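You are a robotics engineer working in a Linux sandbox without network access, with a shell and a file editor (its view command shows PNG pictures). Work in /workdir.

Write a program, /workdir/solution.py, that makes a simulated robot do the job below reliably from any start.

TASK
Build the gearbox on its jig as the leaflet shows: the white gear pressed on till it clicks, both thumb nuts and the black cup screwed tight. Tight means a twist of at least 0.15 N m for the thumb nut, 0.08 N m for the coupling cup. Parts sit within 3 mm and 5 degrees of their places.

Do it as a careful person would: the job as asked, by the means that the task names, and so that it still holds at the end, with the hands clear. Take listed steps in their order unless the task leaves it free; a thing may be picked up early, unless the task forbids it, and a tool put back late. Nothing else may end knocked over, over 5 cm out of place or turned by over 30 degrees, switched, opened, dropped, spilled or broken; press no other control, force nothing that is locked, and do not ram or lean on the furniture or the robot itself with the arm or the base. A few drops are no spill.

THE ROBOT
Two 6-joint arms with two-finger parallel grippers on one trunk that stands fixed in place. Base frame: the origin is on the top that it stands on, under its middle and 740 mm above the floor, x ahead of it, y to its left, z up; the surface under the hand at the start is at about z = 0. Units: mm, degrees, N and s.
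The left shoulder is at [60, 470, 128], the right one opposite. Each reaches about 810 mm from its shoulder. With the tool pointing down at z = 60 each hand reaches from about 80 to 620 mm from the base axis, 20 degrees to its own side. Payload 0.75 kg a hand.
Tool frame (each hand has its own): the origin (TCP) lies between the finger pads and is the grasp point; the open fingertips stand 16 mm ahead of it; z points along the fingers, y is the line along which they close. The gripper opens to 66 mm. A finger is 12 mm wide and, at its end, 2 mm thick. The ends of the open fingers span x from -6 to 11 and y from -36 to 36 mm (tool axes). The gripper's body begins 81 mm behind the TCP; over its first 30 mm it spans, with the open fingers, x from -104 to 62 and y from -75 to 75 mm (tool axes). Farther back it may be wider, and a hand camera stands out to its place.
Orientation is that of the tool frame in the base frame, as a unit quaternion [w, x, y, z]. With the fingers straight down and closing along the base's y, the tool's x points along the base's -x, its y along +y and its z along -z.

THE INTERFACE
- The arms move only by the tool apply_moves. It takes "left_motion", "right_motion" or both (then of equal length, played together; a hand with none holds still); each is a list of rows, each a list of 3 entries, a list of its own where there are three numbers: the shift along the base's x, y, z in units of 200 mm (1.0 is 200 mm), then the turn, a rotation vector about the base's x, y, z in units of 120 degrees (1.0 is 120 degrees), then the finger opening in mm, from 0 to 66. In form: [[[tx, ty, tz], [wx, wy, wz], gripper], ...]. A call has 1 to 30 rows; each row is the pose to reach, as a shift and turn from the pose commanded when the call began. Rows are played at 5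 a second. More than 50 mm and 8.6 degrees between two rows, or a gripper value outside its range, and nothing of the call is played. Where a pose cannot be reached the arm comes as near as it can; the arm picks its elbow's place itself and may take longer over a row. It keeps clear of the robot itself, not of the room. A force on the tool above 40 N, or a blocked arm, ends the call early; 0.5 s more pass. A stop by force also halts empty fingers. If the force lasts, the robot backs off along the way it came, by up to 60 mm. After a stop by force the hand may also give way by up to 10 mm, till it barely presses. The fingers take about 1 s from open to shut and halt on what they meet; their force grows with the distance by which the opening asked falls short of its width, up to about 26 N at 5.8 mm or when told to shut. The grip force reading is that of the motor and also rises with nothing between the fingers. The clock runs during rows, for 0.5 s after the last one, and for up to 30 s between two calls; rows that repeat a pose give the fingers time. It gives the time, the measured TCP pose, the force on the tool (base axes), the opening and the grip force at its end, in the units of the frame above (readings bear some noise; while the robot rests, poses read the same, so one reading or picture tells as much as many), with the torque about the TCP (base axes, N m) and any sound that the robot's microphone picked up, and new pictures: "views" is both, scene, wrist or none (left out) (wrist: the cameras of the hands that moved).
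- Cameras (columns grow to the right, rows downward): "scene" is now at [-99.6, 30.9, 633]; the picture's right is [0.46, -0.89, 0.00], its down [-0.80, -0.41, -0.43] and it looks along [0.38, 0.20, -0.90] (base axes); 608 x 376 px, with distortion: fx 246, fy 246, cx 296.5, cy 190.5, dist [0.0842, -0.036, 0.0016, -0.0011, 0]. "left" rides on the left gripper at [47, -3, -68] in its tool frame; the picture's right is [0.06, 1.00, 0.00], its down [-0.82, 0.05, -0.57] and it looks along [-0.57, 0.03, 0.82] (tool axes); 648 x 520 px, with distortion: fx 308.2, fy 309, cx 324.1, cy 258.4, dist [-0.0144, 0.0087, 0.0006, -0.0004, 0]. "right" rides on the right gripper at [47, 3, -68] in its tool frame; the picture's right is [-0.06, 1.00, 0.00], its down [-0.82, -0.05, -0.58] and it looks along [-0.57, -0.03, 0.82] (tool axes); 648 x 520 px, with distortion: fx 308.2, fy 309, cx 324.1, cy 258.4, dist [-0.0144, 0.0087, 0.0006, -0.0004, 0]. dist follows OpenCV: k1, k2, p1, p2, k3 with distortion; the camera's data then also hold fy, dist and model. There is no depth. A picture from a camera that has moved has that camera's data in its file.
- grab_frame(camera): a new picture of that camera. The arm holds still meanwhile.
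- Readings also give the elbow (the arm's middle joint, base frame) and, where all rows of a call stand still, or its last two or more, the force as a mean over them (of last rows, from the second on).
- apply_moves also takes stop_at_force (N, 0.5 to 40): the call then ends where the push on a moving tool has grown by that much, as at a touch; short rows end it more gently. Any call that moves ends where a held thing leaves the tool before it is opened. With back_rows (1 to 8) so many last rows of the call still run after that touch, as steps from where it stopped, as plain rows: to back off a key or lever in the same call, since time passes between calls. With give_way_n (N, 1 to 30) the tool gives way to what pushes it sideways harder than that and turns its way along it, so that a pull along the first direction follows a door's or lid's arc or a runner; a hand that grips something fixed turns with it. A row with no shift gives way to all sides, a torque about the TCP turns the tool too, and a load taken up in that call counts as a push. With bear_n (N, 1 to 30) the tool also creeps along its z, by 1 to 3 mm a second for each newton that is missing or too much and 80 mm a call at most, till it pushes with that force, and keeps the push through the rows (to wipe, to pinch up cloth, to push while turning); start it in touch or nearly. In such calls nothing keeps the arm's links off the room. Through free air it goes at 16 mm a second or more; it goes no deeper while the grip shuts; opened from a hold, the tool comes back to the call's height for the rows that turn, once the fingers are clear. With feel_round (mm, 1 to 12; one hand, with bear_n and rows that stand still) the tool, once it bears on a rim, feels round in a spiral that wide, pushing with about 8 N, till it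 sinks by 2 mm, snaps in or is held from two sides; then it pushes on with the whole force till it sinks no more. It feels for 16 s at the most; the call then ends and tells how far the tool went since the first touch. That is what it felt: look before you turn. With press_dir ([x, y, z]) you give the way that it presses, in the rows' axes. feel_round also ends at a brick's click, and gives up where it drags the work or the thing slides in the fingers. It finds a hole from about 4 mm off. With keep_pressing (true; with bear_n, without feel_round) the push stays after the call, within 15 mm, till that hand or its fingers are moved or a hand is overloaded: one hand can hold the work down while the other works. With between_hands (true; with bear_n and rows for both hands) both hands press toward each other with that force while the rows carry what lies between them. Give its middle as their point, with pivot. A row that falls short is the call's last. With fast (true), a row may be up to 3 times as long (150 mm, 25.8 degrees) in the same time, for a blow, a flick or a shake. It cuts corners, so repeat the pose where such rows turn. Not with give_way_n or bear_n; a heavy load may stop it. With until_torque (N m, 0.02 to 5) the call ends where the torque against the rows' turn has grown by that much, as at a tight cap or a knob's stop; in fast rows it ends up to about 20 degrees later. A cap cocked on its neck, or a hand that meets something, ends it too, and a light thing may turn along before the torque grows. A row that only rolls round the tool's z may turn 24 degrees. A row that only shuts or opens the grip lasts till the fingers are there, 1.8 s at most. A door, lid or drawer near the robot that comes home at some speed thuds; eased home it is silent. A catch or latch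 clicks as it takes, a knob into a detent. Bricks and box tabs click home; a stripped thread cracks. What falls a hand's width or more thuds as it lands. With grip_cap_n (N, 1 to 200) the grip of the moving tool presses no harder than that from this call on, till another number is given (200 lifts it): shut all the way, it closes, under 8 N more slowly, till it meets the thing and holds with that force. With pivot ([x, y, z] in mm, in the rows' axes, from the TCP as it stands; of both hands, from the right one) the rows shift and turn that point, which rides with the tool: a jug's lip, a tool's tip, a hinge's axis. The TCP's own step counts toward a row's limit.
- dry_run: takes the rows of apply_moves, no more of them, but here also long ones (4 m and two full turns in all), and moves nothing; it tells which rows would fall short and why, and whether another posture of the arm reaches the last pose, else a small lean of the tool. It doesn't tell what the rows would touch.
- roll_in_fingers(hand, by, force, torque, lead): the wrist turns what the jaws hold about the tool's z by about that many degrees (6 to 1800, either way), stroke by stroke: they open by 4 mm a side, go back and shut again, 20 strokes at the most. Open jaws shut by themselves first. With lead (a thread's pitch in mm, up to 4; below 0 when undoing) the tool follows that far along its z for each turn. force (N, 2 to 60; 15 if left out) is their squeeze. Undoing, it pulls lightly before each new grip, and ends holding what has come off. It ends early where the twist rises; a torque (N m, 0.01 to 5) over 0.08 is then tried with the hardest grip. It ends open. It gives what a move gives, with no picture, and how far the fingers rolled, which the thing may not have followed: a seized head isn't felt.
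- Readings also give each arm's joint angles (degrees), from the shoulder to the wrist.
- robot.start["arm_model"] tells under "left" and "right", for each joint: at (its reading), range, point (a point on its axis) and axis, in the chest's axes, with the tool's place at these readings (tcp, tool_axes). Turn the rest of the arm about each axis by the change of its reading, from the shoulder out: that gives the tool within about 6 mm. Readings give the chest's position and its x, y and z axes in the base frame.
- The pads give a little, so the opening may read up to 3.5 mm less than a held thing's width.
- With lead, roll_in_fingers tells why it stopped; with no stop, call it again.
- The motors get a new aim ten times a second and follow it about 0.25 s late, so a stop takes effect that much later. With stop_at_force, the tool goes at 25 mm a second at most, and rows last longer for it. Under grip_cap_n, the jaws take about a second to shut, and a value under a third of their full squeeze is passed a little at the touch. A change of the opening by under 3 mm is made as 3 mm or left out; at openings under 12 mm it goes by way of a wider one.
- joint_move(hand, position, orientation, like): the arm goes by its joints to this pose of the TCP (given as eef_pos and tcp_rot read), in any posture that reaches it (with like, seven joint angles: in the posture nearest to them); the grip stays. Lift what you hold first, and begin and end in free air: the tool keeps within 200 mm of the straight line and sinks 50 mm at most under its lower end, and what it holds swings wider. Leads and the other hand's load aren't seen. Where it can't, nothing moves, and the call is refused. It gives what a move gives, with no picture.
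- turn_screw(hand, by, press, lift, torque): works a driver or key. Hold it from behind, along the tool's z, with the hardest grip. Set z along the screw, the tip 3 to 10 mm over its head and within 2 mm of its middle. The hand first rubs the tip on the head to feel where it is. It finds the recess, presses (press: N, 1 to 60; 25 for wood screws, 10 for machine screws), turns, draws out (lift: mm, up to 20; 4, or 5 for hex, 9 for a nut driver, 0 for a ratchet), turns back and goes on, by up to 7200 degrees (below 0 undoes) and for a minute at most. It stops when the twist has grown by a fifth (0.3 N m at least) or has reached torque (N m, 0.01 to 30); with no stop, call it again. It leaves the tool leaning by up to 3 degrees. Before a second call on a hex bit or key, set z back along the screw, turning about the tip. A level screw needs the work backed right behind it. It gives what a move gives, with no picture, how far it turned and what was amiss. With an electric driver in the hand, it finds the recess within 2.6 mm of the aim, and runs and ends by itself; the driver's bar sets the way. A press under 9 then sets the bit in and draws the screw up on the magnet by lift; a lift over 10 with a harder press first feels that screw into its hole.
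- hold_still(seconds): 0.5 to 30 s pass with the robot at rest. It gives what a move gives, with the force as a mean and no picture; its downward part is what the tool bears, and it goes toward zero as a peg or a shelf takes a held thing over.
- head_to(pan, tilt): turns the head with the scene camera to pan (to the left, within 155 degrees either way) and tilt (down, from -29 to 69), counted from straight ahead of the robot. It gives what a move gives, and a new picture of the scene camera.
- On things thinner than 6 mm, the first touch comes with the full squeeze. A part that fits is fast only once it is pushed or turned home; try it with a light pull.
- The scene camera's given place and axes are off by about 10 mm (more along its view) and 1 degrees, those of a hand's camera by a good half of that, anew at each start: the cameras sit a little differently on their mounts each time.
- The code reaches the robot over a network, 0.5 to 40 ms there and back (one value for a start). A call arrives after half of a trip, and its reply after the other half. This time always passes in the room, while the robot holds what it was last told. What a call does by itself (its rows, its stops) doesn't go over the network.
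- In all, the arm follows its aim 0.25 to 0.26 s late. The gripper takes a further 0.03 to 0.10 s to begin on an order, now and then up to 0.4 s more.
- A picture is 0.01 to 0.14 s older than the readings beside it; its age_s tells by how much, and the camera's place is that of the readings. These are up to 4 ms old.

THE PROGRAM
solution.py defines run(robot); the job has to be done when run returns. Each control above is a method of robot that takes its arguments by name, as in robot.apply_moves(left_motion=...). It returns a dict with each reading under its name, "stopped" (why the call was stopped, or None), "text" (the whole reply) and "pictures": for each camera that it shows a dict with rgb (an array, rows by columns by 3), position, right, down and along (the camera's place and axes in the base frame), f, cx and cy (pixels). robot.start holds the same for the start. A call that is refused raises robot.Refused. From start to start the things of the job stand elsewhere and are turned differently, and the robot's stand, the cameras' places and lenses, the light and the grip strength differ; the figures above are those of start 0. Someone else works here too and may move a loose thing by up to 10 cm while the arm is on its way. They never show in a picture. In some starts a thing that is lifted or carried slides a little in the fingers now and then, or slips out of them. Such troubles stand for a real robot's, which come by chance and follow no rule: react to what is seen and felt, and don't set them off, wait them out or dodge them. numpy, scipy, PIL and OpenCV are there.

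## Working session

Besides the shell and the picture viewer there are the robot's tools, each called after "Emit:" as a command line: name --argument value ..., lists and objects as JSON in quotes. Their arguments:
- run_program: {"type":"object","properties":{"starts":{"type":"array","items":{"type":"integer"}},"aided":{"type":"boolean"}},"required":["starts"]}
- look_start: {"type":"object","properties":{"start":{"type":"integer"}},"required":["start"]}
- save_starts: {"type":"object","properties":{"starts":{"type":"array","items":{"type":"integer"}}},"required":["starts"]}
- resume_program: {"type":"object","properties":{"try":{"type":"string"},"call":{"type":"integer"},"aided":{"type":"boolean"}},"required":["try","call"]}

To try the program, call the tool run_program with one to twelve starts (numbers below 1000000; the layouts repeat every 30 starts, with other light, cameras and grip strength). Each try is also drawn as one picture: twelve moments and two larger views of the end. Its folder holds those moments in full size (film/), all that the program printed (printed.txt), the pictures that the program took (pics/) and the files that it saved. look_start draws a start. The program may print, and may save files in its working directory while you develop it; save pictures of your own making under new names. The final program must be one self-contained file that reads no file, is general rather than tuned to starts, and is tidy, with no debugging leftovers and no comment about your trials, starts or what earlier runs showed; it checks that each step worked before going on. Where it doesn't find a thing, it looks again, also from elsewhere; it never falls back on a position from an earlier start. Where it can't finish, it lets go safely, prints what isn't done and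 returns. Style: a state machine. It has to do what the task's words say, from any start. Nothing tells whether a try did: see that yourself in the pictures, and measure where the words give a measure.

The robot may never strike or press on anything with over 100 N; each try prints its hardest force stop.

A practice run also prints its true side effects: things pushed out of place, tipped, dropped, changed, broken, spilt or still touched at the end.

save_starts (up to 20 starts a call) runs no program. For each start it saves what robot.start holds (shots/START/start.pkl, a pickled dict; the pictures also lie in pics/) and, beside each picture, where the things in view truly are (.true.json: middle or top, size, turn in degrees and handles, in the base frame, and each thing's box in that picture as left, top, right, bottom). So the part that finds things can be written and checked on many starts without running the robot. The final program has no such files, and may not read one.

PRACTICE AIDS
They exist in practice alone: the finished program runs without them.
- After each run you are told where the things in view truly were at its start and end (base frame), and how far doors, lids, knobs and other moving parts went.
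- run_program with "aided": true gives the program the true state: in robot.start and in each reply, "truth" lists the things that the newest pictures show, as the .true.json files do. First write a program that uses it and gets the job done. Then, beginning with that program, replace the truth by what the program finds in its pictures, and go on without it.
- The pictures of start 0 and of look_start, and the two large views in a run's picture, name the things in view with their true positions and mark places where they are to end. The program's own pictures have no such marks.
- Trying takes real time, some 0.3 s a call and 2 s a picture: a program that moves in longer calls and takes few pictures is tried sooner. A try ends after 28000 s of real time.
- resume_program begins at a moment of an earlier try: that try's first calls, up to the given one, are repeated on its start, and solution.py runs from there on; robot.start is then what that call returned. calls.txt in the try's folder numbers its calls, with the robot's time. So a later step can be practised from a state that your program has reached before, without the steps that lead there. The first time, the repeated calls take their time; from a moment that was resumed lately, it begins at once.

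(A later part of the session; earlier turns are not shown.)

```bash
cd /workdir && cat src/40_arm.py src/50_plan.py; cat dev/dbg.py dev/data.py dev/sf.py dev/o.sh dev/build.py
```

```text
# ---------------------------------------------------------------- the arms

SHOULDERS = {"left": np.array([60.0, 470.0, 128.0]), "right": np.array([60.0, -470.0, 128.0])}
JOINT_AXES = np.eye(3)[[2, 1, 1, 2, 1, 2]]
LINKS = np.array([(0, 0, 0), (59.55, 0, 300), (0, 0, 200), (0, 0, 100), (0, 0, 199.75), (0, 0, 0)])
MIRRORED = JOINT_AXES[:, 2] > 0
FRICTION = np.array([0.15, 0.5, 0.38, 0.2, 0.25, 0.2])
TREMOR = np.array([0.25, 0.8, -0.7, 0.35, 0.45, 0.6])
STIFFNESS = np.array([0.75, 4.6, 4.0, 0.18, 0.65, 0.18])
WRIST_GIVE = 0.75
OPEN = 66.0


def forward(side, joints):
    rotation, position = np.eye(3), SHOULDERS[side]
    for axis, link, angle in zip(JOINT_AXES, LINKS, joints):
        rotation = rotation @ turn(axis * angle)
        position = position + rotation @ link
    return pose(position, rotation)


def wrist_offset(side, tool):
    return tool[:3, 3] - LINKS[4, 2] * tool[:3, 2] - SHOULDERS[side]


def backward(side, tool):
    """Joint angles for a tool pose, with the elbow up."""
    wrist = wrist_offset(side, tool)
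    upper, fore, span = norm(LINKS[1]), LINKS[2, 2] + LINKS[3, 2], norm(wrist)
    crook = np.arctan2(LINKS[1, 0], LINKS[1, 2])
    at_shoulder = np.arccos(np.clip((upper**2 + span**2 - fore**2) / (2 * upper * span), -1, 1))
    at_elbow = np.arccos(np.clip((upper**2 + fore**2 - span**2) / (2 * upper * fore), -1, 1))
    shoulder, elbow = np.degrees([np.arctan2(norm(wrist[:2]), wrist[2]) - at_shoulder - crook,
                                  np.pi - at_elbow + crook])
    forearm = turn(heading(wrist) * UP) @ turn((0, shoulder + elbow, 0))
    hand = Rotation.from_matrix(forearm.T @ tool[:3, :3]).as_euler("ZYZ", degrees=True)
    return np.array([heading(wrist), shoulder, elbow, *hand])


def finer_joints(side, tool, angles):
    """The joint angles that best fit both rounded readings, of the tool and of the joints."""
    angles = np.delete(angles, 2) * np.where(MIRRORED & (side == "left"), -1, 1)

    def misses(joints):
        return np.r_[gap_between(tool, forward(side, joints)), joints - angles]
    miss, slopes = jacobian(misses, angles)
    return angles - np.linalg.lstsq(slopes, miss, rcond=None)[0]


def sag(joints):
    """How far each joint rests beyond its command under the arm's weight."""
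    upper, fore = np.sin(np.radians([joints[1] + 11, joints[1] + joints[2]]))
    return np.array([0, 0.55 * upper + 0.3 * fore, 0.85 * fore, 0, 0, 0])


class Setback(Exception):
    """Something went otherwise than planned."""


class Arm:
    """One arm. Poses are true ones: the readings are corrected by what its camera has seen."""

    def __init__(self, robot, side):
        self.robot, self.side = robot, side
        self.base, self.offsets, self.heard, self.bearing_down = np.eye(4), np.zeros(6), "", False
        self.read(robot.start)
        self.command = self.joints - sag(self.joints)
        self.opening = OPEN
        picture = robot.start["pictures"][side]
        axes = np.column_stack([picture[name] for name in ("right", "down", "along")])
        camera = pose(picture["position"], Rotation.from_matrix(axes).as_matrix())
        self.mount = self.given_mount = inverse(forward(side, self.joints)) @ camera

    def read(self, reply):
        self.reply = reply
        w, x, y, z = reply[self.side + "_tcp_rot"]
        tool = pose(reply[self.side + "_eef_pos"], Rotation.from_quat([x, y, z, w]).as_matrix())
        self.joints = finer_joints(self.side, tool, reply[self.side + "_joint angles"])
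        self.gap = reply[self.side + "_finger_gap"]
        self.heard += reply.get("heard") or ""
        self.force = np.array(reply[self.side + "_wrist_force"])  #DBG

    def tool_at(self, joints):
        return self.base @ forward(self.side, joints + self.offsets)

    def joints_for(self, tool):
        return backward(self.side, inverse(self.base) @ tool) - self.offsets

    @property
    def tool(self):
        return self.tool_at(self.joints)

    def reaches(self, tool):
        joints = self.joints_for(tool)
        return (norm(wrist_offset(self.side, inverse(self.base) @ tool)) < 592
                and joints[1] < 67 and joints[2] < 172 and abs(joints[3]) < 100
                and 15 < joints[4] < 122 and abs(joints[5]) < 168)

    def play(self, commands, opening=None, **options):
        """Sends joint commands as rows of tool poses."""
        self.opening = self.opening if opening is None else opening
        start = forward(self.side, self.command)
        rows = []
        for command in commands:
            tool = forward(self.side, command)
            rows.append([((tool[:3, 3] - start[:3, 3]) / 200).tolist(),
                         (turn_vector(tool[:3, :3] @ start[:3, :3].T) / 120).tolist(),
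                         float(self.opening)])
        self.read(self.robot.apply_moves(**{self.side + "_motion": rows}, **options))
        stopped = self.reply["stopped"]
        self.bearing_down = "bear_n" in options
        astray = stopped or self.bearing_down or "out of reach" in self.reply["text"]
        self.command = self.joints - sag(self.joints) if astray else np.array(commands[-1])
        record(self)  #DBG
        if stopped and "torque grew" not in stopped:
            raise Setback(stopped)

    def stance(self, tool):
        """A pose as bearing and distance from the shoulder, height, yaw and lean."""
        offset = tool[:3, 3] - SHOULDERS[self.side]
        lean = swing(-UP, tool[:3, 2])
        joints = self.joints_for(tool)
        near = joints[0] - joints[5] - joints[3] * np.cos(np.radians(joints[4]))
        yaw = near + wrap(heading(-turn(-lean) @ tool[:3, 0]) - near)
        return np.array([heading(offset), norm(offset[:2]), offset[2], yaw, *lean])

    def way(self, start, end, step):
        """Poses from start to end, in an arc round the shoulder and within the wrist's range."""
        first, last = self.stance(start), self.stance(end)
        count = max(norm(end[:3, 3] - start[:3, 3]) / step, norm((last - first)[3:]) / 7.5, 1)
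        stances = np.linspace(first, last, int(np.ceil(count)) + 1)[1:]
        return [pose(SHOULDERS[self.side] + s[1] * direction(s[0]) + s[2] * UP,
                     pointing_down(s[3], s[4:])) for s in stances]

    def move(self, *goals, step=35.0, opening=None, rest=0):
        """Goes through these poses, leading each joint by its sag and friction."""
        commands, tool, joints = [self.command], self.tool, self.joints
        lead = (self.command - joints + sag(joints)).clip(-FRICTION, FRICTION)
        for goal in goals:
            for tool in self.way(tool, goal, step):
                previous, joints = joints, self.joints_for(tool)
                lead = (lead + 8 * (joints - previous) * FRICTION).clip(-FRICTION, FRICTION)
                commands += self.within_limits(commands[-1], joints - sag(joints) + lead)
        last, end = commands[-2:]
        commands[-1:] = [last + share * (end - last) for share in (0.6, 0.88, 1)]
        commands = commands[1:] + commands[-1:] * rest
        for first in range(0, len(commands), 22):
            self.play(commands[first:first + 22], opening)

    def within_limits(self, start, end):
        """The commands after start up to end, each no farther than a row may go."""
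        change = inverse(forward(self.side, start)) @ forward(self.side, end)
        count = int(max(norm(change[:3, 3]) / 48, norm(turn_vector(change[:3, :3])) / 8.3)) + 1
        return list(np.linspace(start, end, count + 1)[1:])

    def settle(self, goal, within=1.0, point=(0, 0, TIP), twist=1.0, tries=8):
        """Comes to the goal with a dying tremor, which leaves the joints clear of their friction."""
        wanted = self.joints_for(goal)
        centre = wanted - sag(wanted)
        tremor = [centre + TREMOR * size for size in (1, 1, -0.8, -0.8, 0.6, 0.6, -0.4, 0)]
        for attempt in range(tries):
            self.play(self.within_limits(self.command, tremor[0]) + tremor[1:])
            self.command = centre + (0.5 if attempt else 0.8) * (self.joints - wanted)
            miss = apply(self.tool, point) - apply(goal, point)
            if max(norm(miss[:2]), abs(miss[2])) < within and abs(gap_between(goal, self.tool)[5]) < twist:
                return True
        return False

    def yielding(self, joints, force, point):
        """How far the joints give way when a point of the tool bears down with this force."""
        slopes = jacobian(lambda q: apply(self.tool_at(q), point), joints)[1]
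        return -force * np.degrees(slopes[2]) / 1000 / STIFFNESS

    def bear(self, goal, force, point=(0, 0, TIP), rows=8, tremor=1.0):
        """Goes toward the goal and bears down there, trembling so that nothing sticks."""
        wanted = self.joints_for(goal)
        end = wanted - sag(wanted) + self.yielding(wanted, force, point)
        ramp = [*np.linspace(self.command, end, rows + 1)[1:], end, end, end]
        sizes = [1] * rows + [0.8, 0.4, 0]
        self.play([command + (FRICTION + 0.2) * tremor * size * (-1) ** k
                   for k, (command, size) in enumerate(zip(ramp, sizes))])

    def dip(self, depth):
        """Lowers the tool with the shoulder alone, so that it keeps its aim."""
        angle = np.degrees(depth / norm((self.tool[:3, 3] - SHOULDERS[self.side])[:2]))
        commands = np.tile(self.command, (int(1.2 * depth) + 2, 1))
        commands[:, 1] = (self.joints - sag(self.joints) + FRICTION)[1] + np.linspace(0, angle, len(commands))
        self.play(commands)

    def scribble(self, aim, point, reach, rows):
        """Rubs a point of the tool round the aim in widening loops while it bears down lightly."""
        wanted = self.joints_for(shifted(self.tool, (*(aim - apply(self.tool, point))[:2], 0)))
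        levers = norm(jacobian(lambda q: apply(self.tool_at(q), point), wanted)[1][:2], axis=0)
        centre = wanted - sag(wanted)
        centre[4] += 0 if self.bearing_down else WRIST_GIVE
        size, phase = reach * np.linspace(0.1, 1.7, rows).clip(0, 1), np.arange(rows) * 2 * np.pi / 5.3
        loops = np.tile(centre, (rows, 1))
        loops[:, 0] += np.sin(phase) * ((size + 0.8) / levers[0] + FRICTION[0])
        loops[:, 4] += np.cos(phase) * ((size + 0.3) / levers[4] + FRICTION[4])
        loops[:, 5] += np.sin(0.62 * phase) * (0.25 * size + FRICTION[5])
        self.play([centre, centre, *loops, centre], bear_n=1, press_dir=[0, 0, -1])

    def twist(self, angle, pitch=0.0, **options):
        """Turns the tool round the line between its pads, following a thread of this pitch."""
        pivot, lead = self.tool @ pose((PAD_X, 0, 0)), self.command - self.joints
        angles = np.linspace(0, angle, int(abs(angle) / 23) + 2)[1:]
        self.play([self.joints_for(pivot @ flat_pose(0, 0, a, pitch * a / 360) @ pose((-PAD_X, 0, 0))) + lead
                   for a in angles], fast=True, **options)

    def grip(self, opening, force=200):
        self.play([self.command], opening, grip_cap_n=force)

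    def look(self):
        self.play([self.command], views="wrist")
        VIEWS.append(dict(side=self.side, pic=self.reply["pictures"][self.side], q=self.joints, gap=self.gap, truth=self.reply.get("truth"), call=len(LOG), tag=TAG[0], cal=(self.base, self.offsets, self.mount)))  #DBG
        return View(self, self.reply["pictures"][self.side], self.joints, self.gap)


class Calibration:
    """Finds an arm's joint offsets, its camera's mount and the jig's pose from pictures."""

    SPREAD = np.array([2.5] * 5 + [5.0] * 3 + [0.5] * 3 + [100.0, 100.0, 20.0])

    def __init__(self, arm, jig):
        self.arm, self.first_jig, self.jig = arm, jig, jig
        self.x = np.zeros(14)
        self.sights, self.fingers = [], None

    def unpack(self, x):
        return (np.array([0, *x[:5]]), nudged(self.arm.given_mount)(x[5:11]),
                self.first_jig @ flat_pose(*x[11:]))

    def add_fingers(self, views):
        """Fits the open fingers, which stand still in the picture while all else changes."""
        rgb = np.median([view.rgb for view in views], axis=0).astype(np.uint8)
        blend = View(self.arm, {**views[0].picture, "rgb": rgb}, views[0].joints, views[0].gap)
        blend.fingers = []
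        camera, mounted, span = blend.camera, nudged(self.arm.given_mount), np.arange(-13, 13.1, 1.0)
        fit = Fit([blend], lambda eye: finger_outline(blend.gap), lambda x: camera @ inverse(mounted(x)),
                  self.SPREAD[5:11], (9, 6, 4, 2.5, 1.5), grid(span, span, span))
        if fit.support > 0.7:
            self.fingers = fit
            self.x[5:11] = fit.x
            self.solve()
        return fit.support > 0.7

    def add_jig(self, view):
        """Uses this view if the jig is clearly seen in it."""
        fit = fit_jig(view, self.jig, 6 if len(self.sights) > 3 else 24)
        if fit.support < 0.55 or fit.share < 0.4:
            return False
        self.add_sight(fit)
        return True

    def add_sight(self, fit):
        self.sights.append(fit)
        self.solve()

    def misses(self, x):
        offsets, mount, jig = self.unpack(x)
        seen = [(fit, inverse(forward(self.arm.side, fit.views[0].joints + offsets) @ mount) @ jig)
                for fit in self.sights]
        if self.fingers:
            seen.append((self.fingers, inverse(mount)))
        return np.concatenate([
            ((fit.views[0].pixels(apply(frame, fit.matches[0])) - fit.matches[1]) * fit.matches[2]).sum(1)
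            for fit, frame in seen])

    def solve(self):
        prior = np.diag(1 / self.SPREAD**2)
        for width in (100, 100, 3, 1, 1):
            misses, slopes = jacobian(self.misses, self.x)
            weighted = slopes.T * (0.3 / (1 + (misses / width) ** 2))
            self.x = self.x - np.linalg.solve(weighted @ slopes + prior, weighted @ misses + prior @ self.x)
        self.arm.offsets, self.arm.mount, self.jig = self.unpack(self.x)
# ---------------------------------------------------------------- planning

ROBOT_BODIES = [(pose(), [cylinder(48, 0, 90), cylinder(35, 0, 650)]),
                *((pose((*shoulder[:2], 0)), [cylinder(100, 0, 12), cylinder(66, 0, 190)])
                  for shoulder in SHOULDERS.values())]
STAND_SOLIDS = [box((-20, 20), (-100, 22), (0, 14))]
STEEPEST = 40


def hand_points(gap):
    """Points on the outside of the fingers, the camera and the gripper's body, in the tool's frame."""
    tip, root = grid((-1, 4.5, 10), (0, 2), [TIP]), grid((-29, -2, 25), (6, 36), [-60])
    finger = np.linspace(tip, root, 20).reshape(-1, 3) + (0, gap / 2, 0)
    return np.vstack([finger, finger * (1, -1, 1), grid((-35, 0, 30), np.arange(-75, 76, 15), (-81, -111)),
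                      grid((40, 62), (-21, 0, 21), (-62, -100)), grid((-105, -70), (-21, 0, 21), (-96, -116))])


def back_wall(foot):
    """The leaflets lean back along the far side of the bench."""
    return pose((foot, 0, 0)), [Solid(np.vstack([grid((0, 400), (-999, 999), [0]), grid((135, 400), (-999, 999), [270])]))]


def pitched(yaw, pitch):
    """Tool axes that are leaned about the line along which the fingers close."""
    return pointing_down(yaw, lean_toward(yaw, pitch))


def slant_of(held):
    """The angle between the fingers and the axis of a part, given its pose in the tool's frame."""
    return 180 - tilt_of(held)


def grasp_axes(part):
    """The tool axes with which the fingers would close level and square on a part."""
    if part.kind is BRIDGE:
        yaws, pitches = heading(part.pose[:3, 1]) + np.array([0, 180]), range(-30, 31, 5)
    elif not upright(part.pose):
        yaws, pitches = heading(part.pose[:3, 2]) + np.array([0, 180]), range(-48, 49, 3)
    else:
        yaws, pitches = range(0, 360, 15), range(-40, 41, 10)
    return [pitched(yaw, pitch) for yaw in yaws for pitch in pitches]


def grasp_pose(part, axes):
    kind = part.kind
    depth = min(8.0, (kind.height - kind.tips_at) / 2)
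    tool = pose(apply(part.pose, (kind.tips_at + depth) * UP) - axes @ (PAD_X, 0, TIP - depth), axes)
    floor = apply(part.pose, kind.corners)[:, 2].min() + min(kind.tips_at - 0.5, 2.8)
    return shifted(tool, UP * max(0.0, floor - apply(tool, hand_points(kind.width)[:6])[:, 2].min()))


def carrying(kind, held, target, yaw):
    """The tool pose that brings a held part to a target; a round part leaves the yaw free."""
    if kind is BRIDGE:
        return target @ inverse(held)
    axes = pointing_down(yaw)
    axes = turn(swing(axes @ held[:3, 2], target[:3, 2])) @ axes
    return pose(target[:3, 3] - axes @ held[:3, 3], axes)


def viewpoint(arm, target, axes, distance):
    """The tool pose from which the camera sees the target ahead of the fingers."""
    return pose(target - axes @ (arm.mount[:3, 3] + distance * np.array([-0.25, 0, 0.97])), axes)


def awkwardness(arm, tool, gap, bodies):
    """A cost for a tool pose that grows as the room round the hand shrinks and the joints near their ends."""
    if not (arm.reaches(tool) and arm.reaches(shifted(tool, 35 * UP))):
        return np.inf
    points = apply(tool, hand_points(gap))
    room = distances(points, bodies).min()
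    if room < 0.5 or points[240:, 2].min() < 8:
        return np.inf
    return 2 * max(0.0, 8 - room) + 0.2 * max(0.0, 20 - room) + abs(arm.joints_for(tool)[5]) / 100


def cheapest(options, trouble):
    """The option with the least cost, from (cost, option) pairs."""
    cost, option = min(options, key=lambda pair: pair[0], default=(np.inf, None))
    if cost == np.inf:
        raise Setback(trouble)
    return option
import pickle, time
LOG, VIEWS, TAG = [], [], ['']
np.set_printoptions(precision=2, suppress=True, linewidth=170)
def dump(robot, **extra):
    for v in VIEWS:
        if 'rgb' in v['pic']:
            v['pic'] = dict(v['pic']); v['pic']['png'] = cv2.imencode('.png', v['pic'].pop('rgb'))[1]
    pickle.dump(dict(log=LOG, views=VIEWS, start=robot.start, **extra), open('log.pkl', 'wb'))
NAMES={'bearing':'sealed bearing','input shaft':'input shaft','output shaft':'geared output shaft','bridge':'bearing bridge','spacer':'gear spacer','thumb nut':'thumb nut','white gear':'drive gear','cup':'coupling cup'}
LIMIT=[2300];OUT=[];FIRST=[0];STATES={};START=[None]
def say(*a):
    if not OUT: OUT.append(open('out.txt','w'))
    print(f'[{len(LOG)+FIRST[0]}]',*[round(float(x),2) if isinstance(x,float) else x for x in a],file=OUT[0],flush=True)
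def record(arm):
    r=arm.reply;LOG.append(dict(side=arm.side,cmd=arm.command,q=arm.joints,tool=arm.tool,reply={k:v for k,v in r.items() if k not in("pictures","truth")}))
    odd=[l[:160] for l in r['text'].splitlines() if ': [' not in l and not l.startswith(('left_','right_','time','stops so')) and 'torque grew' not in l]
    if odd: say('  !!',odd)
def note(job,state):
    TAG[0]=f'{state.__name__} {job.step.name}';say('##',TAG[0],LOG[-1]['reply']['time'] if LOG else 0)
    if LOG and LOG[-1]['reply']['time']>LIMIT[0]: job.visits.update({getattr(job,n):99 for n in 'pick search fit check recover set_down'.split()})
    P=lambda p:p and (p.kind.name,p.pose.copy(),p.support)
    STATES[len(LOG)+FIRST[0]]=dict(state=state.__name__,arms={a.side:(a.base,a.offsets,a.mount,a.command.copy(),a.opening,a.heard) for a in(job.left,job.right)},arm=job.arm.side,jig=job.jig,steps=len(job.steps),
        loose=[P(p) for p in job.loose],fitted=[P(p) for p in job.fitted],part=P(job.part),index=[k for k,p in enumerate(job.loose) if p is job.part],stands=[s[0] for s in job.stands],held=job.held,fastened=job.fastened)
def keep(fit):
    if hasattr(fit,'outline'): VIEWS[-1].setdefault('fits',[]).append((fit.outline_for.__name__,[inverse(v.correction)@fit.pose for v in fit.views]))
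def versus(job,part):
    tr=START[0].get('truth');c=apply(part.pose,UP*part.kind.height/2);head=(part.kind.name,c.round(),round(tilt_of(part.pose)),round(part.support,2))
    if not tr: return head
    s=[t for t in tr if t['name']=='input shaft'][0]['centre'];W=job.jig@pose((75-s[0],225-s[1],0))
    for v in VIEWS[::-1]:
        T=[t for t in v['truth'] or [] if t['name']==NAMES[part.kind.name]]
        t=min(T,key=lambda t:norm(apply(W,t['centre'])-c),default=None)
        if t and (norm(apply(W,t['centre'])-c)<25 or part.kind not in(BEARING,NUT)): return (*head,'| err',(c-apply(W,t['centre'])).round(1),'tilt',t['tilt'],t['foot_top_z'],'' if v is VIEWS[-1] else 'old')
    return (*head,'| NO TRUTH')
RESUME=None
def debug(robot):
    START[0]=robot.start
    if RESUME:
        d=pickle.load(open(f'/workdir/runs/{RESUME[0]}/log.pkl','rb'));s=d['states'][RESUME[1]];FIRST[0]=RESUME[1];now=robot.start;robot.start=START[0]=d['start']
    job=Job(robot)
    if RESUME:
        K={st.kind.name:st.kind for st in STEPS};P=lambda p:p and Part(K[p[0]],*p[1:])
        for a in(job.left,job.right):
            a.read(now);a.base,a.offsets,a.mount,a.command,a.opening,a.heard=s['arms'][a.side]
        job.arm=getattr(job,s['arm']);job.jig=s['jig'];job.surveyed=True;job.steps=job.steps[-s['steps']:];job.loose=[P(p) for p in s['loose']];job.fitted=[P(p) for p in s['fitted']]
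        job.part=job.loose[s['index'][0]] if s['index'] else P(s['part']);job.stands=[(f,STAND_SOLIDS) for f in s['stands']];job.held=s['held'];job.fastened=s['fastened'];job.survey=getattr(job,RESUME[2] if len(RESUME)>2 else s['state'])
    try: job.run()
    finally: say('END',time.process_time());dump(robot,cal=(job.jig,job.left.offsets,job.left.mount),right=(job.right.base,job.right.offsets,job.right.mount),states=STATES,first=FIRST[0])
import pickle,glob,sys,os
sys.path.insert(0,'/workdir/dev')
from lib import *
from mont import mont
class FakeRobot:
    def __init__(s,start): s.start=start
def load(path,final=True):
    d=pickle.load(open(path if path.endswith('.pkl') else f'/workdir/runs/{path}/log.pkl','rb'))
    arms={}
    for side in('left','right'):
        arms[side]=Arm(FakeRobot(d['start']),side)
    if d.get('cal') is not None:
        d['jig'],arms['left'].offsets,arms['left'].mount=d['cal']
    vs=[]
    for v in d['views']:
        p=dict(v['pic']);p['rgb']=cv2.imdecode(p['png'],1)
        arm=arms[v['side']]
        if not final or v['side']=='right':
            arm=Arm(FakeRobot(d['start']),v['side']);arm.base,arm.offsets,arm.mount=v['cal']
        w=View(arm,p,v['q'],v['gap']);w.tag=v['tag'];w.truth=v['truth'];w.call=v['call'];w.extra=v
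        vs.append(w)
    d['V']=vs;d['arms']=arms
    tr=d['start'].get('truth')
    if tr and 'jig' in d:
        s=[t for t in tr if t['name']=='input shaft'][0]['centre'];d['W']=d['jig']@pose((75-s[0],225-s[1],0))
    return d
def bgr(v): return v.rgb[...,::-1].copy()
KINDS={'sealed bearing':BEARING,'input shaft':INPUT_SHAFT,'geared output shaft':OUTPUT_SHAFT,'bearing bridge':BRIDGE,'gear spacer':SPACER,'thumb nut':NUT,'drive gear':GEAR,'coupling cup':CUP}
def draw(v,o,P,half=60,sc=4,hits=None,c=None):
    px=v.project(apply(P,o[:,:3]));c=(px.min(0)+px.max(0))/2 if c is None else c
    M=np.array([[sc,0,half*sc-c[0]*sc],[0,sc,half*sc-c[1]*sc]]);im=cv2.warpAffine(bgr(v),M,(int(2*half*sc),)*2,flags=cv2.INTER_CUBIC)
    for k,q in enumerate(px): cv2.circle(im,tuple(np.round((M@[*q,1])*8).astype(int)),8,(0,255,0) if hits is None or hits[k] else (0,0,255),-1,cv2.LINE_AA,3)
    return im[::-1,::-1].copy()
def drawfit(f,half=60,sc=3): return draw(f.view,f.outline,f.pose,half,sc,f.hits)
import sys;sys.path.insert(0,'dev')
from data import *
import lib
# sf.py cols size pad run:call[,call..] ...   (call ending in n: no overlay)
cols,size,pad=map(int,sys.argv[1:4]);ims=[];lab=[];BYO={k.outline.__name__:k for k in KINDS.values()}
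for a in sys.argv[4:]:
    run,calls=a.split(':');d=load(run if '_' in run else sorted(glob.glob(f'runs/*_start{run}'))[-1][5:])
    for c in calls.split(','):
        i=[k for k,v in enumerate(d['V']) if v.call+d.get('first',0)==int(c.rstrip('n'))][0];v=d['V'][i]
        if 'fits' in v.extra: n,Ps=v.extra['fits'][-1];P=Ps[-1]
        else: n,Ps=d['V'][i+1].extra['fits'][-1];P=Ps[0]
        k=BYO[n];o=k.outline(apply(inverse(P),v.camera[:3,3]));px=v.project(apply(P,k.corners));half=np.ptp(px,axis=0).max()/2+pad
        o=o[v.sees(apply(P,o[:,:3]),[(P,k.solids)])];print(a[:12],c,'axis',np.degrees(P[:2,2]))
        ims.append(draw(v,o[:0] if c.endswith('n') else o,P,half,size/2/half,c=(px.min(0)+px.max(0))/2)[:size,:size]);lab.append(run+':'+c)
mont(ims,cols,'v/a.png',lab)
#!/bin/bash
# o.sh run from to [grep]
awk -v a=$2 -v b=$3 '{n=substr($1,2,length($1)-2)+0; if(n>=a&&n<=b) print}' /workdir/runs/$1/out.txt | grep -E "${4:-.}" | sed -E 's/np\.float64//g; s/array//g; s/ +/ /g; s/\[ /[/g; s/\. / /g; s/ \]/]/g; s/-0 /0 /g' | sed -E "s/(bearing|output shaft|input shaft|bridge|thumb nut|spacer|white gear|cup) (\[[0-9 .-]*\])/\2/; s/[(),]//g" | cut -c1-170
import sys,glob,re
# usage: build.py [exp file | final]
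arg=sys.argv[1] if len(sys.argv)>1 else None
parts=[open(f).read().rstrip('\n') for f in sorted(glob.glob('/workdir/src/*.py'))]
s='\n\n\n'.join(parts)+'\n'
lib=s+'\n'+open('/workdir/dev/dbg.py').read()
open('/workdir/dev/lib.py','w').write(lib)
if arg=='final':
    s=''.join(l for l in s.splitlines(True) if '#DBG' not in l);open('/workdir/solution.py','w').write(s)
elif arg: open('/workdir/solution.py','w').write(lib+'\n'+'\n'.join(open(a).read() for a in sys.argv[1:]))
compile(open('/workdir/solution.py').read(),'solution.py','exec')
```

```bash
cd /workdir && for s in 0 2 5 7 8 10 13 14 21 24; do echo "== $s"; awk '/## pick input shaft/{p=1} /## pick bridge/{p=0} p' runs/029_start$s/out.txt | grep -E "##|held|plan|close|SETB|check" | sed -E 's/np\.float64//g; s/array//g; s/ +/ /g; s/\[ /[/g; s/\. / /g; s/ \]/]/g; s/-0 /0 /g; s/[(),]//g; s/input shaft//' | cut -c1-150; done
```

```text
== 0
[139] ## pick  314.5
[139] plan left [-4 356 -66 0 0 0 0.] 25  [412 444 43.] 0 0.92 | err [-0.1 0.6 -0.1] tilt 0 [5.0 81.0] 
[141] close [[-0.4 -0.4 0  -0.1 0.1 0] 0.87]  [412 444 43.] 0 1.0 | err [-0.4 0.2 -0.1] tilt 0 [5.0 81.0] 
[150] held 8.5 [0 0 -0.3 0.1 0.1] 0.84  [411 444 63.] 0 1.0 | err [-0.7 0.5 0.5] tilt 0 [24.0 100.0] 
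[150] ## fit  334.7
[153] held 8.5 [0 0 -0.3 0 -0.3] 0.74  [336 241 71.] 0 1.0 | err [-0.3 1.1 0.9] tilt 0 [32.0 108.0] 
[161] held 8.5 [0.1 -0.1 -0.2 0 -0.1] 0.75  [336 241 58.] 0 1.0 | err [0 0.6 0.6] tilt 0 [19.0 95.0] 
[163] held 8.5 [1.2 0.3 -0.2 -0.6 -0.1] 0.58  [335 244 53.] 0 1.0 | err [0.1 2.5 1] tilt 2 [13.0 90.0] 
[165] ## check  368.9
[169] check [-0.37 0.17 0.24] 0.3 0.84  [336 241 51.] 0 1.0 | err [-0.2 -0.1 0.1] tilt 0 [13.0 89.0] 
[169] ## advance  375.1
== 2
[142] ## pick  326.2
[142] plan left [-20 377 -65 -15 0 0 0.] 25  [412 343 43.] 0 0.88 | err [-0.6 0.1 -0.1] tilt 0 [5.0 81.0] 
[144] close [[0  0.2 -0.2 -0.1 -0.1 -0] 0.95]  [412 343 43.] 0 1.0 | err [-0.6 0.4 -0.3] tilt 0 [5.0 81.0] 
[157] held 8.5 [0 0.3 -0.2 -0.4 0] 0.93  [413 342 62.] 0 1.0 | err [-0.6 0.5 -0.1] tilt 0 [24.0 100.0] 
[157] ## fit  355.0
[160] held 8.5 [0 0 -0.2 0 -0.2] 0.76  [337 139 69.] 0 1.0 | err [-0.4 -0.2 0.5] tilt 0 [31.0 107.0] 
[166] held 8.5 [-0.2 0 -0.3 0 -0.3] 0.75  [336 140 59.] 1 1.0 | err [-0.4 0.5 1] tilt 1 [20.0 96.0] 
[168] held 8.5 [-0.2 0.1 3.8 0.2 -3.9] 0.66  [336 145 50.] 4 1.0 | err [0.4 3 -3.7] tilt 2 [15.0 92.0] 
[170] ## check  383.8
[174] check [-0.18 0.24 0.21] 0.3 0.86  [336 140 51.] 0 1.0 | err [0 0.2 0.1] tilt 0 [13.0 89.0] 
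[174] ## advance  389.9
== 5
[140] ## pick  317.6
[140] plan left [-3 355 -65 0 0 0 0.] 25  [412 449 43.] 0 0.92 | err [0.1 0.2 -0.1] tilt 0 [5.0 81.0] 
[142] close [[-0.5 0.1 -0.1 -0.1 0  0] 0.85]  [411 449 43.] 0 1.0 | err [-0.3 0.3 -0.1] tilt 0 [5.0 81.0] 
[150] held 8.5 [0.2 0.4 -0.3 -0.3 -0.2] 0.85  [411 449 63.] 0 1.0 | err [-0.6 0.2 0.6] tilt 0 [24.0 100.0] 
[150] ## fit  335.8
[153] held 8.5 [0 -0.1 -0.3 0.1 -0.2] 0.7  [337 244 71.] 0 1.0 | err [-0.2 0.7 0.5] tilt 0 [32.0 108.0] 
[157] held 8.4 [0.1 -0.1 -0.4 0.1 -0.2] 0.68  [338 246 60.] 0 1.0 | err [0.1 1.2 1.3] tilt 0 [21.0 97.0] 
[159] held 8.5 [0.3 0.8 -0.2 -0.8 -0.4] 0.63  [337 248 56.] 0 1.0 | err [0.4 1.7 1.3] tilt 1 [17.0 93.0] 
[161] held 8.5 [2 0.5 -0.1 -0.4 -0.6] 0.54  [337 252 54.] 1 1.0 | err [0.3 4.2 1.2] tilt 5 [14.0 91.0] 
[163] ## check  367.2
[167] check [-0.18 0.57 0.3] 0.2 0.83  [338 245 51.] 0 1.0 | err [0 0.4 0.2] tilt 0 [13.0 89.0] 
[167] ## advance  373.3
== 7
[137] ## pick  307.0
[137] plan left [-4 351 -65 0 0 0 0.] 25  [408 446 43.] 0 0.93 | err [0.3 1.1 -0] tilt 0 [5.0 81.0] 
[139] close [[-0.9 -1.1 -0.1 0.1 0.1 0] 0.82]  [407 445 43.] 0 1.0 | err [-0.6 0 -0.1] tilt 0 [5.0 81.0] 
[147] held 8.6 [0 -0.4 -0.3 0.6 -0] 0.83  [407 445 62.] 1 1.0 | err [-0.6 0.2 0.2] tilt 1 [24.0 100.0] 
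[147] ## fit  325.0
[150] held 8.6 [0 0.1 -0.2 -0.1 -0] 0.76  [332 241 69.] 0 1.0 | err [-0.1 0.4 1.1] tilt 0 [30.0 107.0] 
[154] held 8.6 [0.1 0.1 -0.4 -0.2 -0.1] 0.74  [332 243 59.] 0 1.0 | err [0.2 0.7 1.1] tilt 0 [20.0 96.0] 
[156] held 8.6 [0 0.9 -0.3 -1 -0.9] 0.62  [331 245 55.] 1 1.0 | err [-0.3 1.7 1.1] tilt 2 [15.0 92.0] 
[158] ## check  349.6
[162] check [-0.38 0.69 0.22] 0.4 0.85  [332 243 51.] 0 1.0 | err [-0.1 0.5 0.1] tilt 0 [13.0 89.0] 
[162] ## advance  355.6
== 8
[150] ## pick  349.1
[150] plan left [-4 349 -66 0 0 0 0.] 25  [405 448 43.] 0 0.84 | err [-1 -0.2 -0.1] tilt 0 [5.0 81.0] 
[152] close [[-0.7 0.5 0  0  0.2 -0] 0.82]  [404 448 43.] 0 1.0 | err [-1.7 0.2 -0.1] tilt 0 [5.0 81.0] 
[162] held 8.5 [-0.2 -0.3 0.1 0.1 -0.5] 0.81  [405 448 63.] 0 1.0 | err [-1.3 0.3 0.6] tilt 0 [24.0 100.0] 
[162] ## fit  371.6
[165] held 8.5 [0 0 -0.3 0 -0.1] 0.64  [331 244 70.] 0 1.0 | err [-0.4 0.9 0.8] tilt 0 [31.0 107.0] 
[169] held 8.5 [0.1 0.2 -0.3 -0.1 0] 0.62  [332 246 60.] 0 1.0 | err [0 1.1 1.5] tilt 0 [21.0 97.0] 
[171] held 8.5 [8.1 -0.4 -0.3 0 5.9] 0.51  [331 251 52.] 6 1.0 | err [-0.4 4.9 1] tilt 1 [13.0 89.0] 
[173] ## check  398.8
[177] check [-0.43 0.18 0.77] 0.4 0.69  [331 245 52.] 0 1.0 | err [-0.4 0.3 0.7] tilt 0 [13.0 89.0] 
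[177] ## advance  404.9
== 10
[146] ## pick  325.9
[146] plan left [-6 352 -65 -15 0 0 0.] 25  [407 434 43.] 0 0.88 | err [-0.2 0.4 -0.1] tilt 0 [5.0 81.0] 
[148] close [[0.1 0  -0.1 0.2 0.1 0] 0.8]  [407 434 43.] 0 1.0 | err [-0.1 0.3 -0.2] tilt 0 [5.0 81.0] 
[160] held 8.4 [-0.4 -0.4 0.1 0.7 -0.1] 0.8  [408 433 62.] 1 1.0 | err [-0.3 0.3 0.2] tilt 1 [24.0 100.0] 
[160] ## fit  352.9
[163] held 8.4 [0 0.1 -0.3 -0.2 -0.2] 0.73  [328 231 69.] 0 1.0 | err [0.3 1.1 1] tilt 0 [30.0 107.0] 
[167] held 8.4 [0.1 0.2 -0.4 -0.2 -0.1] 0.74  [328 232 59.] 0 1.0 | err [0.4 0.4 1.2] tilt 0 [20.0 96.0] 
[169] held 8.4 [0.1 0.8 -0.3 -0.9 -0.6] 0.59  [327 234 56.] 0 1.0 | err [0.5 1.1 1.6] tilt 1 [16.0 92.0] 
[171] held 8.7 [2.2 0 -0.2 -0.1 0] 0.57  [327 238 53.] 1 1.0 | err [-0.2 4.1 1.8] tilt 4 [13.0 90.0] 
[173] ## check  382.2
[177] check [-0.71 0.73 0.2] 0.63 0.82  [327 232 51.] 1 1.0 | err [-0.3 0.5 0.1] tilt 0 [13.0 89.0] 
[177] ## advance  388.4
== 13
[138] ## pick  312.9
[138] plan left [-18 378 -65 0 0 0 0.] 25  [417 354 43.] 0 0.94 | err [-1.1 1.3 -0.1] tilt 0 [5.0 81.0] 
[140] close [[0  -0.5 -0.1 -0.2 0.1 -0] 0.88]  [417 354 43.] 0 1.0 | err [-1.1 0.9 -0.2] tilt 0 [5.0 81.0] 
[151] held 8.6 [-0.1 -0.5 0.2 0.4 -0.4] 0.77  [417 354 61.] 1 1.0 | err [-1.2 1.1 0.2] tilt 0 [23.0 99.0] 
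[151] ## fit  337.3
[155] held 8.6 [0 0.1 0.2 -0.2 0.3] 0.65  [346 149 70.] 0 1.0 | err [-0.3 1 1.4] tilt 1 [31.0 108.0] 
[163] held 8.3 [0.1 0.2 0 -0.3 0.1] 0.7  [347 149 63.] 0 1.0 | err [-0.3 0.8 1.7] tilt 1 [23.0 100.0] 
[165] held 8.6 [9 0 -0.3 -1 6] 0.56  [344 156 52.] 6 1.0 | err [-0.5 5.9 1.2] tilt 1 [13.0 89.0] 
[167] ## check  375.4
[171] check [-0.52 0.45 0.11] 0.48 0.85  [346 149 51.] 0 1.0 | err [-0.2 0.3 0] tilt 0 [13.0 89.0] 
[171] ## advance  381.4
== 14
[129] ## pick  290.2
[129] plan left [3 359 -65 15 0 0 0.] 25  [415 490 43.] 0 0.91 | err [-2 0 -0.1] tilt 0 [5.0 81.0] 
[131] close [[-0.6 0.6 -0.1 0  0  0] 0.78]  [415 491 43.] 0 1.0 | err [-2.6 0.6 -0.2] tilt 0 [5.0 81.0] 
[139] held 8.5 [0.2 -0.4 -0.1 0.3 0.1] 0.8  [415 491 62.] 0 1.0 | err [-2.3 0.6 -0.3] tilt 0 [24.0 100.0] 
[139] ## fit  308.4
[142] held 8.5 [0 0.2 -0.4 -0.2 -0.3] 0.65  [339 287 71.] 0 1.0 | err [0 0.4 0.2] tilt 0 [33.0 109.0] 
[150] held 8.5 [0 0.2 -0.3 -0.3 -0.2] 0.67  [338 290 57.] 0 1.0 | err [-0.3 1.1 1.2] tilt 0 [18.0 94.0] 
[152] held 8.5 [9.5 0.4 -0.3 -1.1 7.3] 0.45  [337 295 53.] 8 1.0 | err [-0.5 5.2 1.4] tilt 1 [14.0 91.0] 
[154] ## check  342.9
[158] check [-0.61 0.05 0.33] 0.26 0.77  [338 289 51.] 0 1.0 | err [-0.4 -0.1 0.2] tilt 0 [13.0 89.0] 
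[158] ## advance  349.0
== 21
[138] ## pick  313.9
[138] plan left [-13 361 -66 -15 0 0 0.] 25  [408 387 43.] 0 0.94 | err [0.6 0 -0.1] tilt 0 [5.0 81.0] 
[140] close [[-0.4 0.2 0.1 0.1 -0.1 0] 0.84]  [408 387 43.] 0 1.0 | err [0.2 0.1 -0.1] tilt 0 [5.0 81.0] 
[149] held 8.6 [0.1 0.2 -0.6 -0.2 0.3] 0.91  [407 387 62.] 0 1.0 | err [1 0.3 0.9] tilt 0 [23.0 99.0] 
[149] ## fit  334.2
[152] held 8.6 [-0.1 0 -0.2 0 -0.3] 0.69  [328 184 69.] 0 1.0 | err [0.4 -0.1 0.1] tilt 0 [31.0 107.0] 
[156] held 8.6 [0.6 0 -0.2 -0.1 0.4] 0.72  [330 185 62.] 1 1.0 | err [-0.1 0 0.6] tilt 0 [23.0 99.0] 
[158] held 8.6 [2.4 -0.2 -0.3 0 -0.3] 0.71  [330 191 54.] 1 1.0 | err [-0.1 4 0.5] tilt 4 [15.0 92.0] 
[160] ## check  360.1
[164] check [0.06 0.32 0.27] 0.22 0.82  [330 186 51.] 0 1.0 | err [0.2 0.2 0.2] tilt 0 [13.0 89.0] 
[164] ## advance  366.1
== 24
[141] ## pick  318.3
[141] plan left [-24 321 -65 -45 0 0 0.] 25  [352 344 43.] 0 0.87 | err [-0.1 -0.5 -0.1] tilt 0 [5.0 81.0] 
[143] close [[0.1 0.3 0.1 0  0  0] 0.78]  [352 344 43.] 0 1.0 | err [0 -0.2 0] tilt 0 [5.0 81.0] 
[153] held 8.4 [-0.2 -0.1 -0.5 0.3 -0.2] 0.73  [352 345 63.] 1 1.0 | err [-0.4 0.6 0.7] tilt 1 [24.0 100.0] 
[153] ## fit  340.6
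[157] held 8.6 [9.5 -1.4 -0.4 0.2 7.9] 0.46  [275 144 70.] 8 1.0 | err [-1.4 3.7 0] tilt 1 [32.0 108.0] 
[164] held 8.6 [-20.8 -0.4 -6.6 -1.1 -31.4] 0.64  [275 141 62.] 32 1.0 | err [-1 -0.6 1.1] tilt 0 [23.0 99.0] 
[164] SETBACK the shaft has swung in the fingers
[164] ## recover  366.1
[165] ## fit  368.5
[170] held 8.6 [-3.5 0.7 -3.5 -1.8 -8.7] 0.63  [277 140 70.] 8 1.0 | err [0.1 -0.3 0.9] tilt 31 [30.0 109.0] 
[170] ## fit  380.0
[173] held 8.6 [20.3 0.2 7.9 1.3 30.8] 0.72  [276 142 72.] 31 1.0 | err [-0.9 0.7 1.9] tilt 40 [32.0 107.0] 
[173] ## fit  385.6
[178] held 8.6 [3.9 -0.2 0.6 0.6 8.1] 0.65  [277 139 69.] 8 1.0 | err [-0.3 0.6 1.8] tilt 9 [28.0 107.0] 
[178] ## fit  397.9
[181] held 8.6 [-0.1 -0.1 0.2 0.1 0.1] 0.67  [278 141 69.] 1 1.0 | err [-0.1 0.6 0.9] tilt 1 [30.0 106.0] 
[189] held 8.6 [-2.2 0 -0.2 -0.4 -6] 0.57  [277 143 59.] 6 1.0 | err [-0.6 2.8 1.6] tilt 2 [19.0 96.0] 
[191] held 8.6 [8.9 -0.3 0.1 0.8 6.4] 0.47  [275 149 53.] 1 1.0 | err [-1.4 7.7 1.8] tilt 0 [13.0 89.0] 
[193] ## check  431.8
[197] check [-0.65 0.3 0.48] 0.2 0.8  [276 142 51.] 0 1.0 | err [-0.7 0.2 0.4] tilt 0 [13.0 89.0] 
[197] ## advance  438.0
```

```bash
cd /workdir && python dev/build.py && python dev/sf.py 3 500 25 24:153n,157n,164n,153,157,164
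```

```text
24:153n,157n 153n axis [0.64 0.05]
24:153n,157n 157n axis [ 1.2  -7.61]
24:153n,157n 164n axis [-0.9  30.04]
24:153n,157n 153 axis [0.64 0.05]
24:153n,157n 157 axis [ 1.2  -7.61]
24:153n,157n 164 axis [-0.9  30.04]
```

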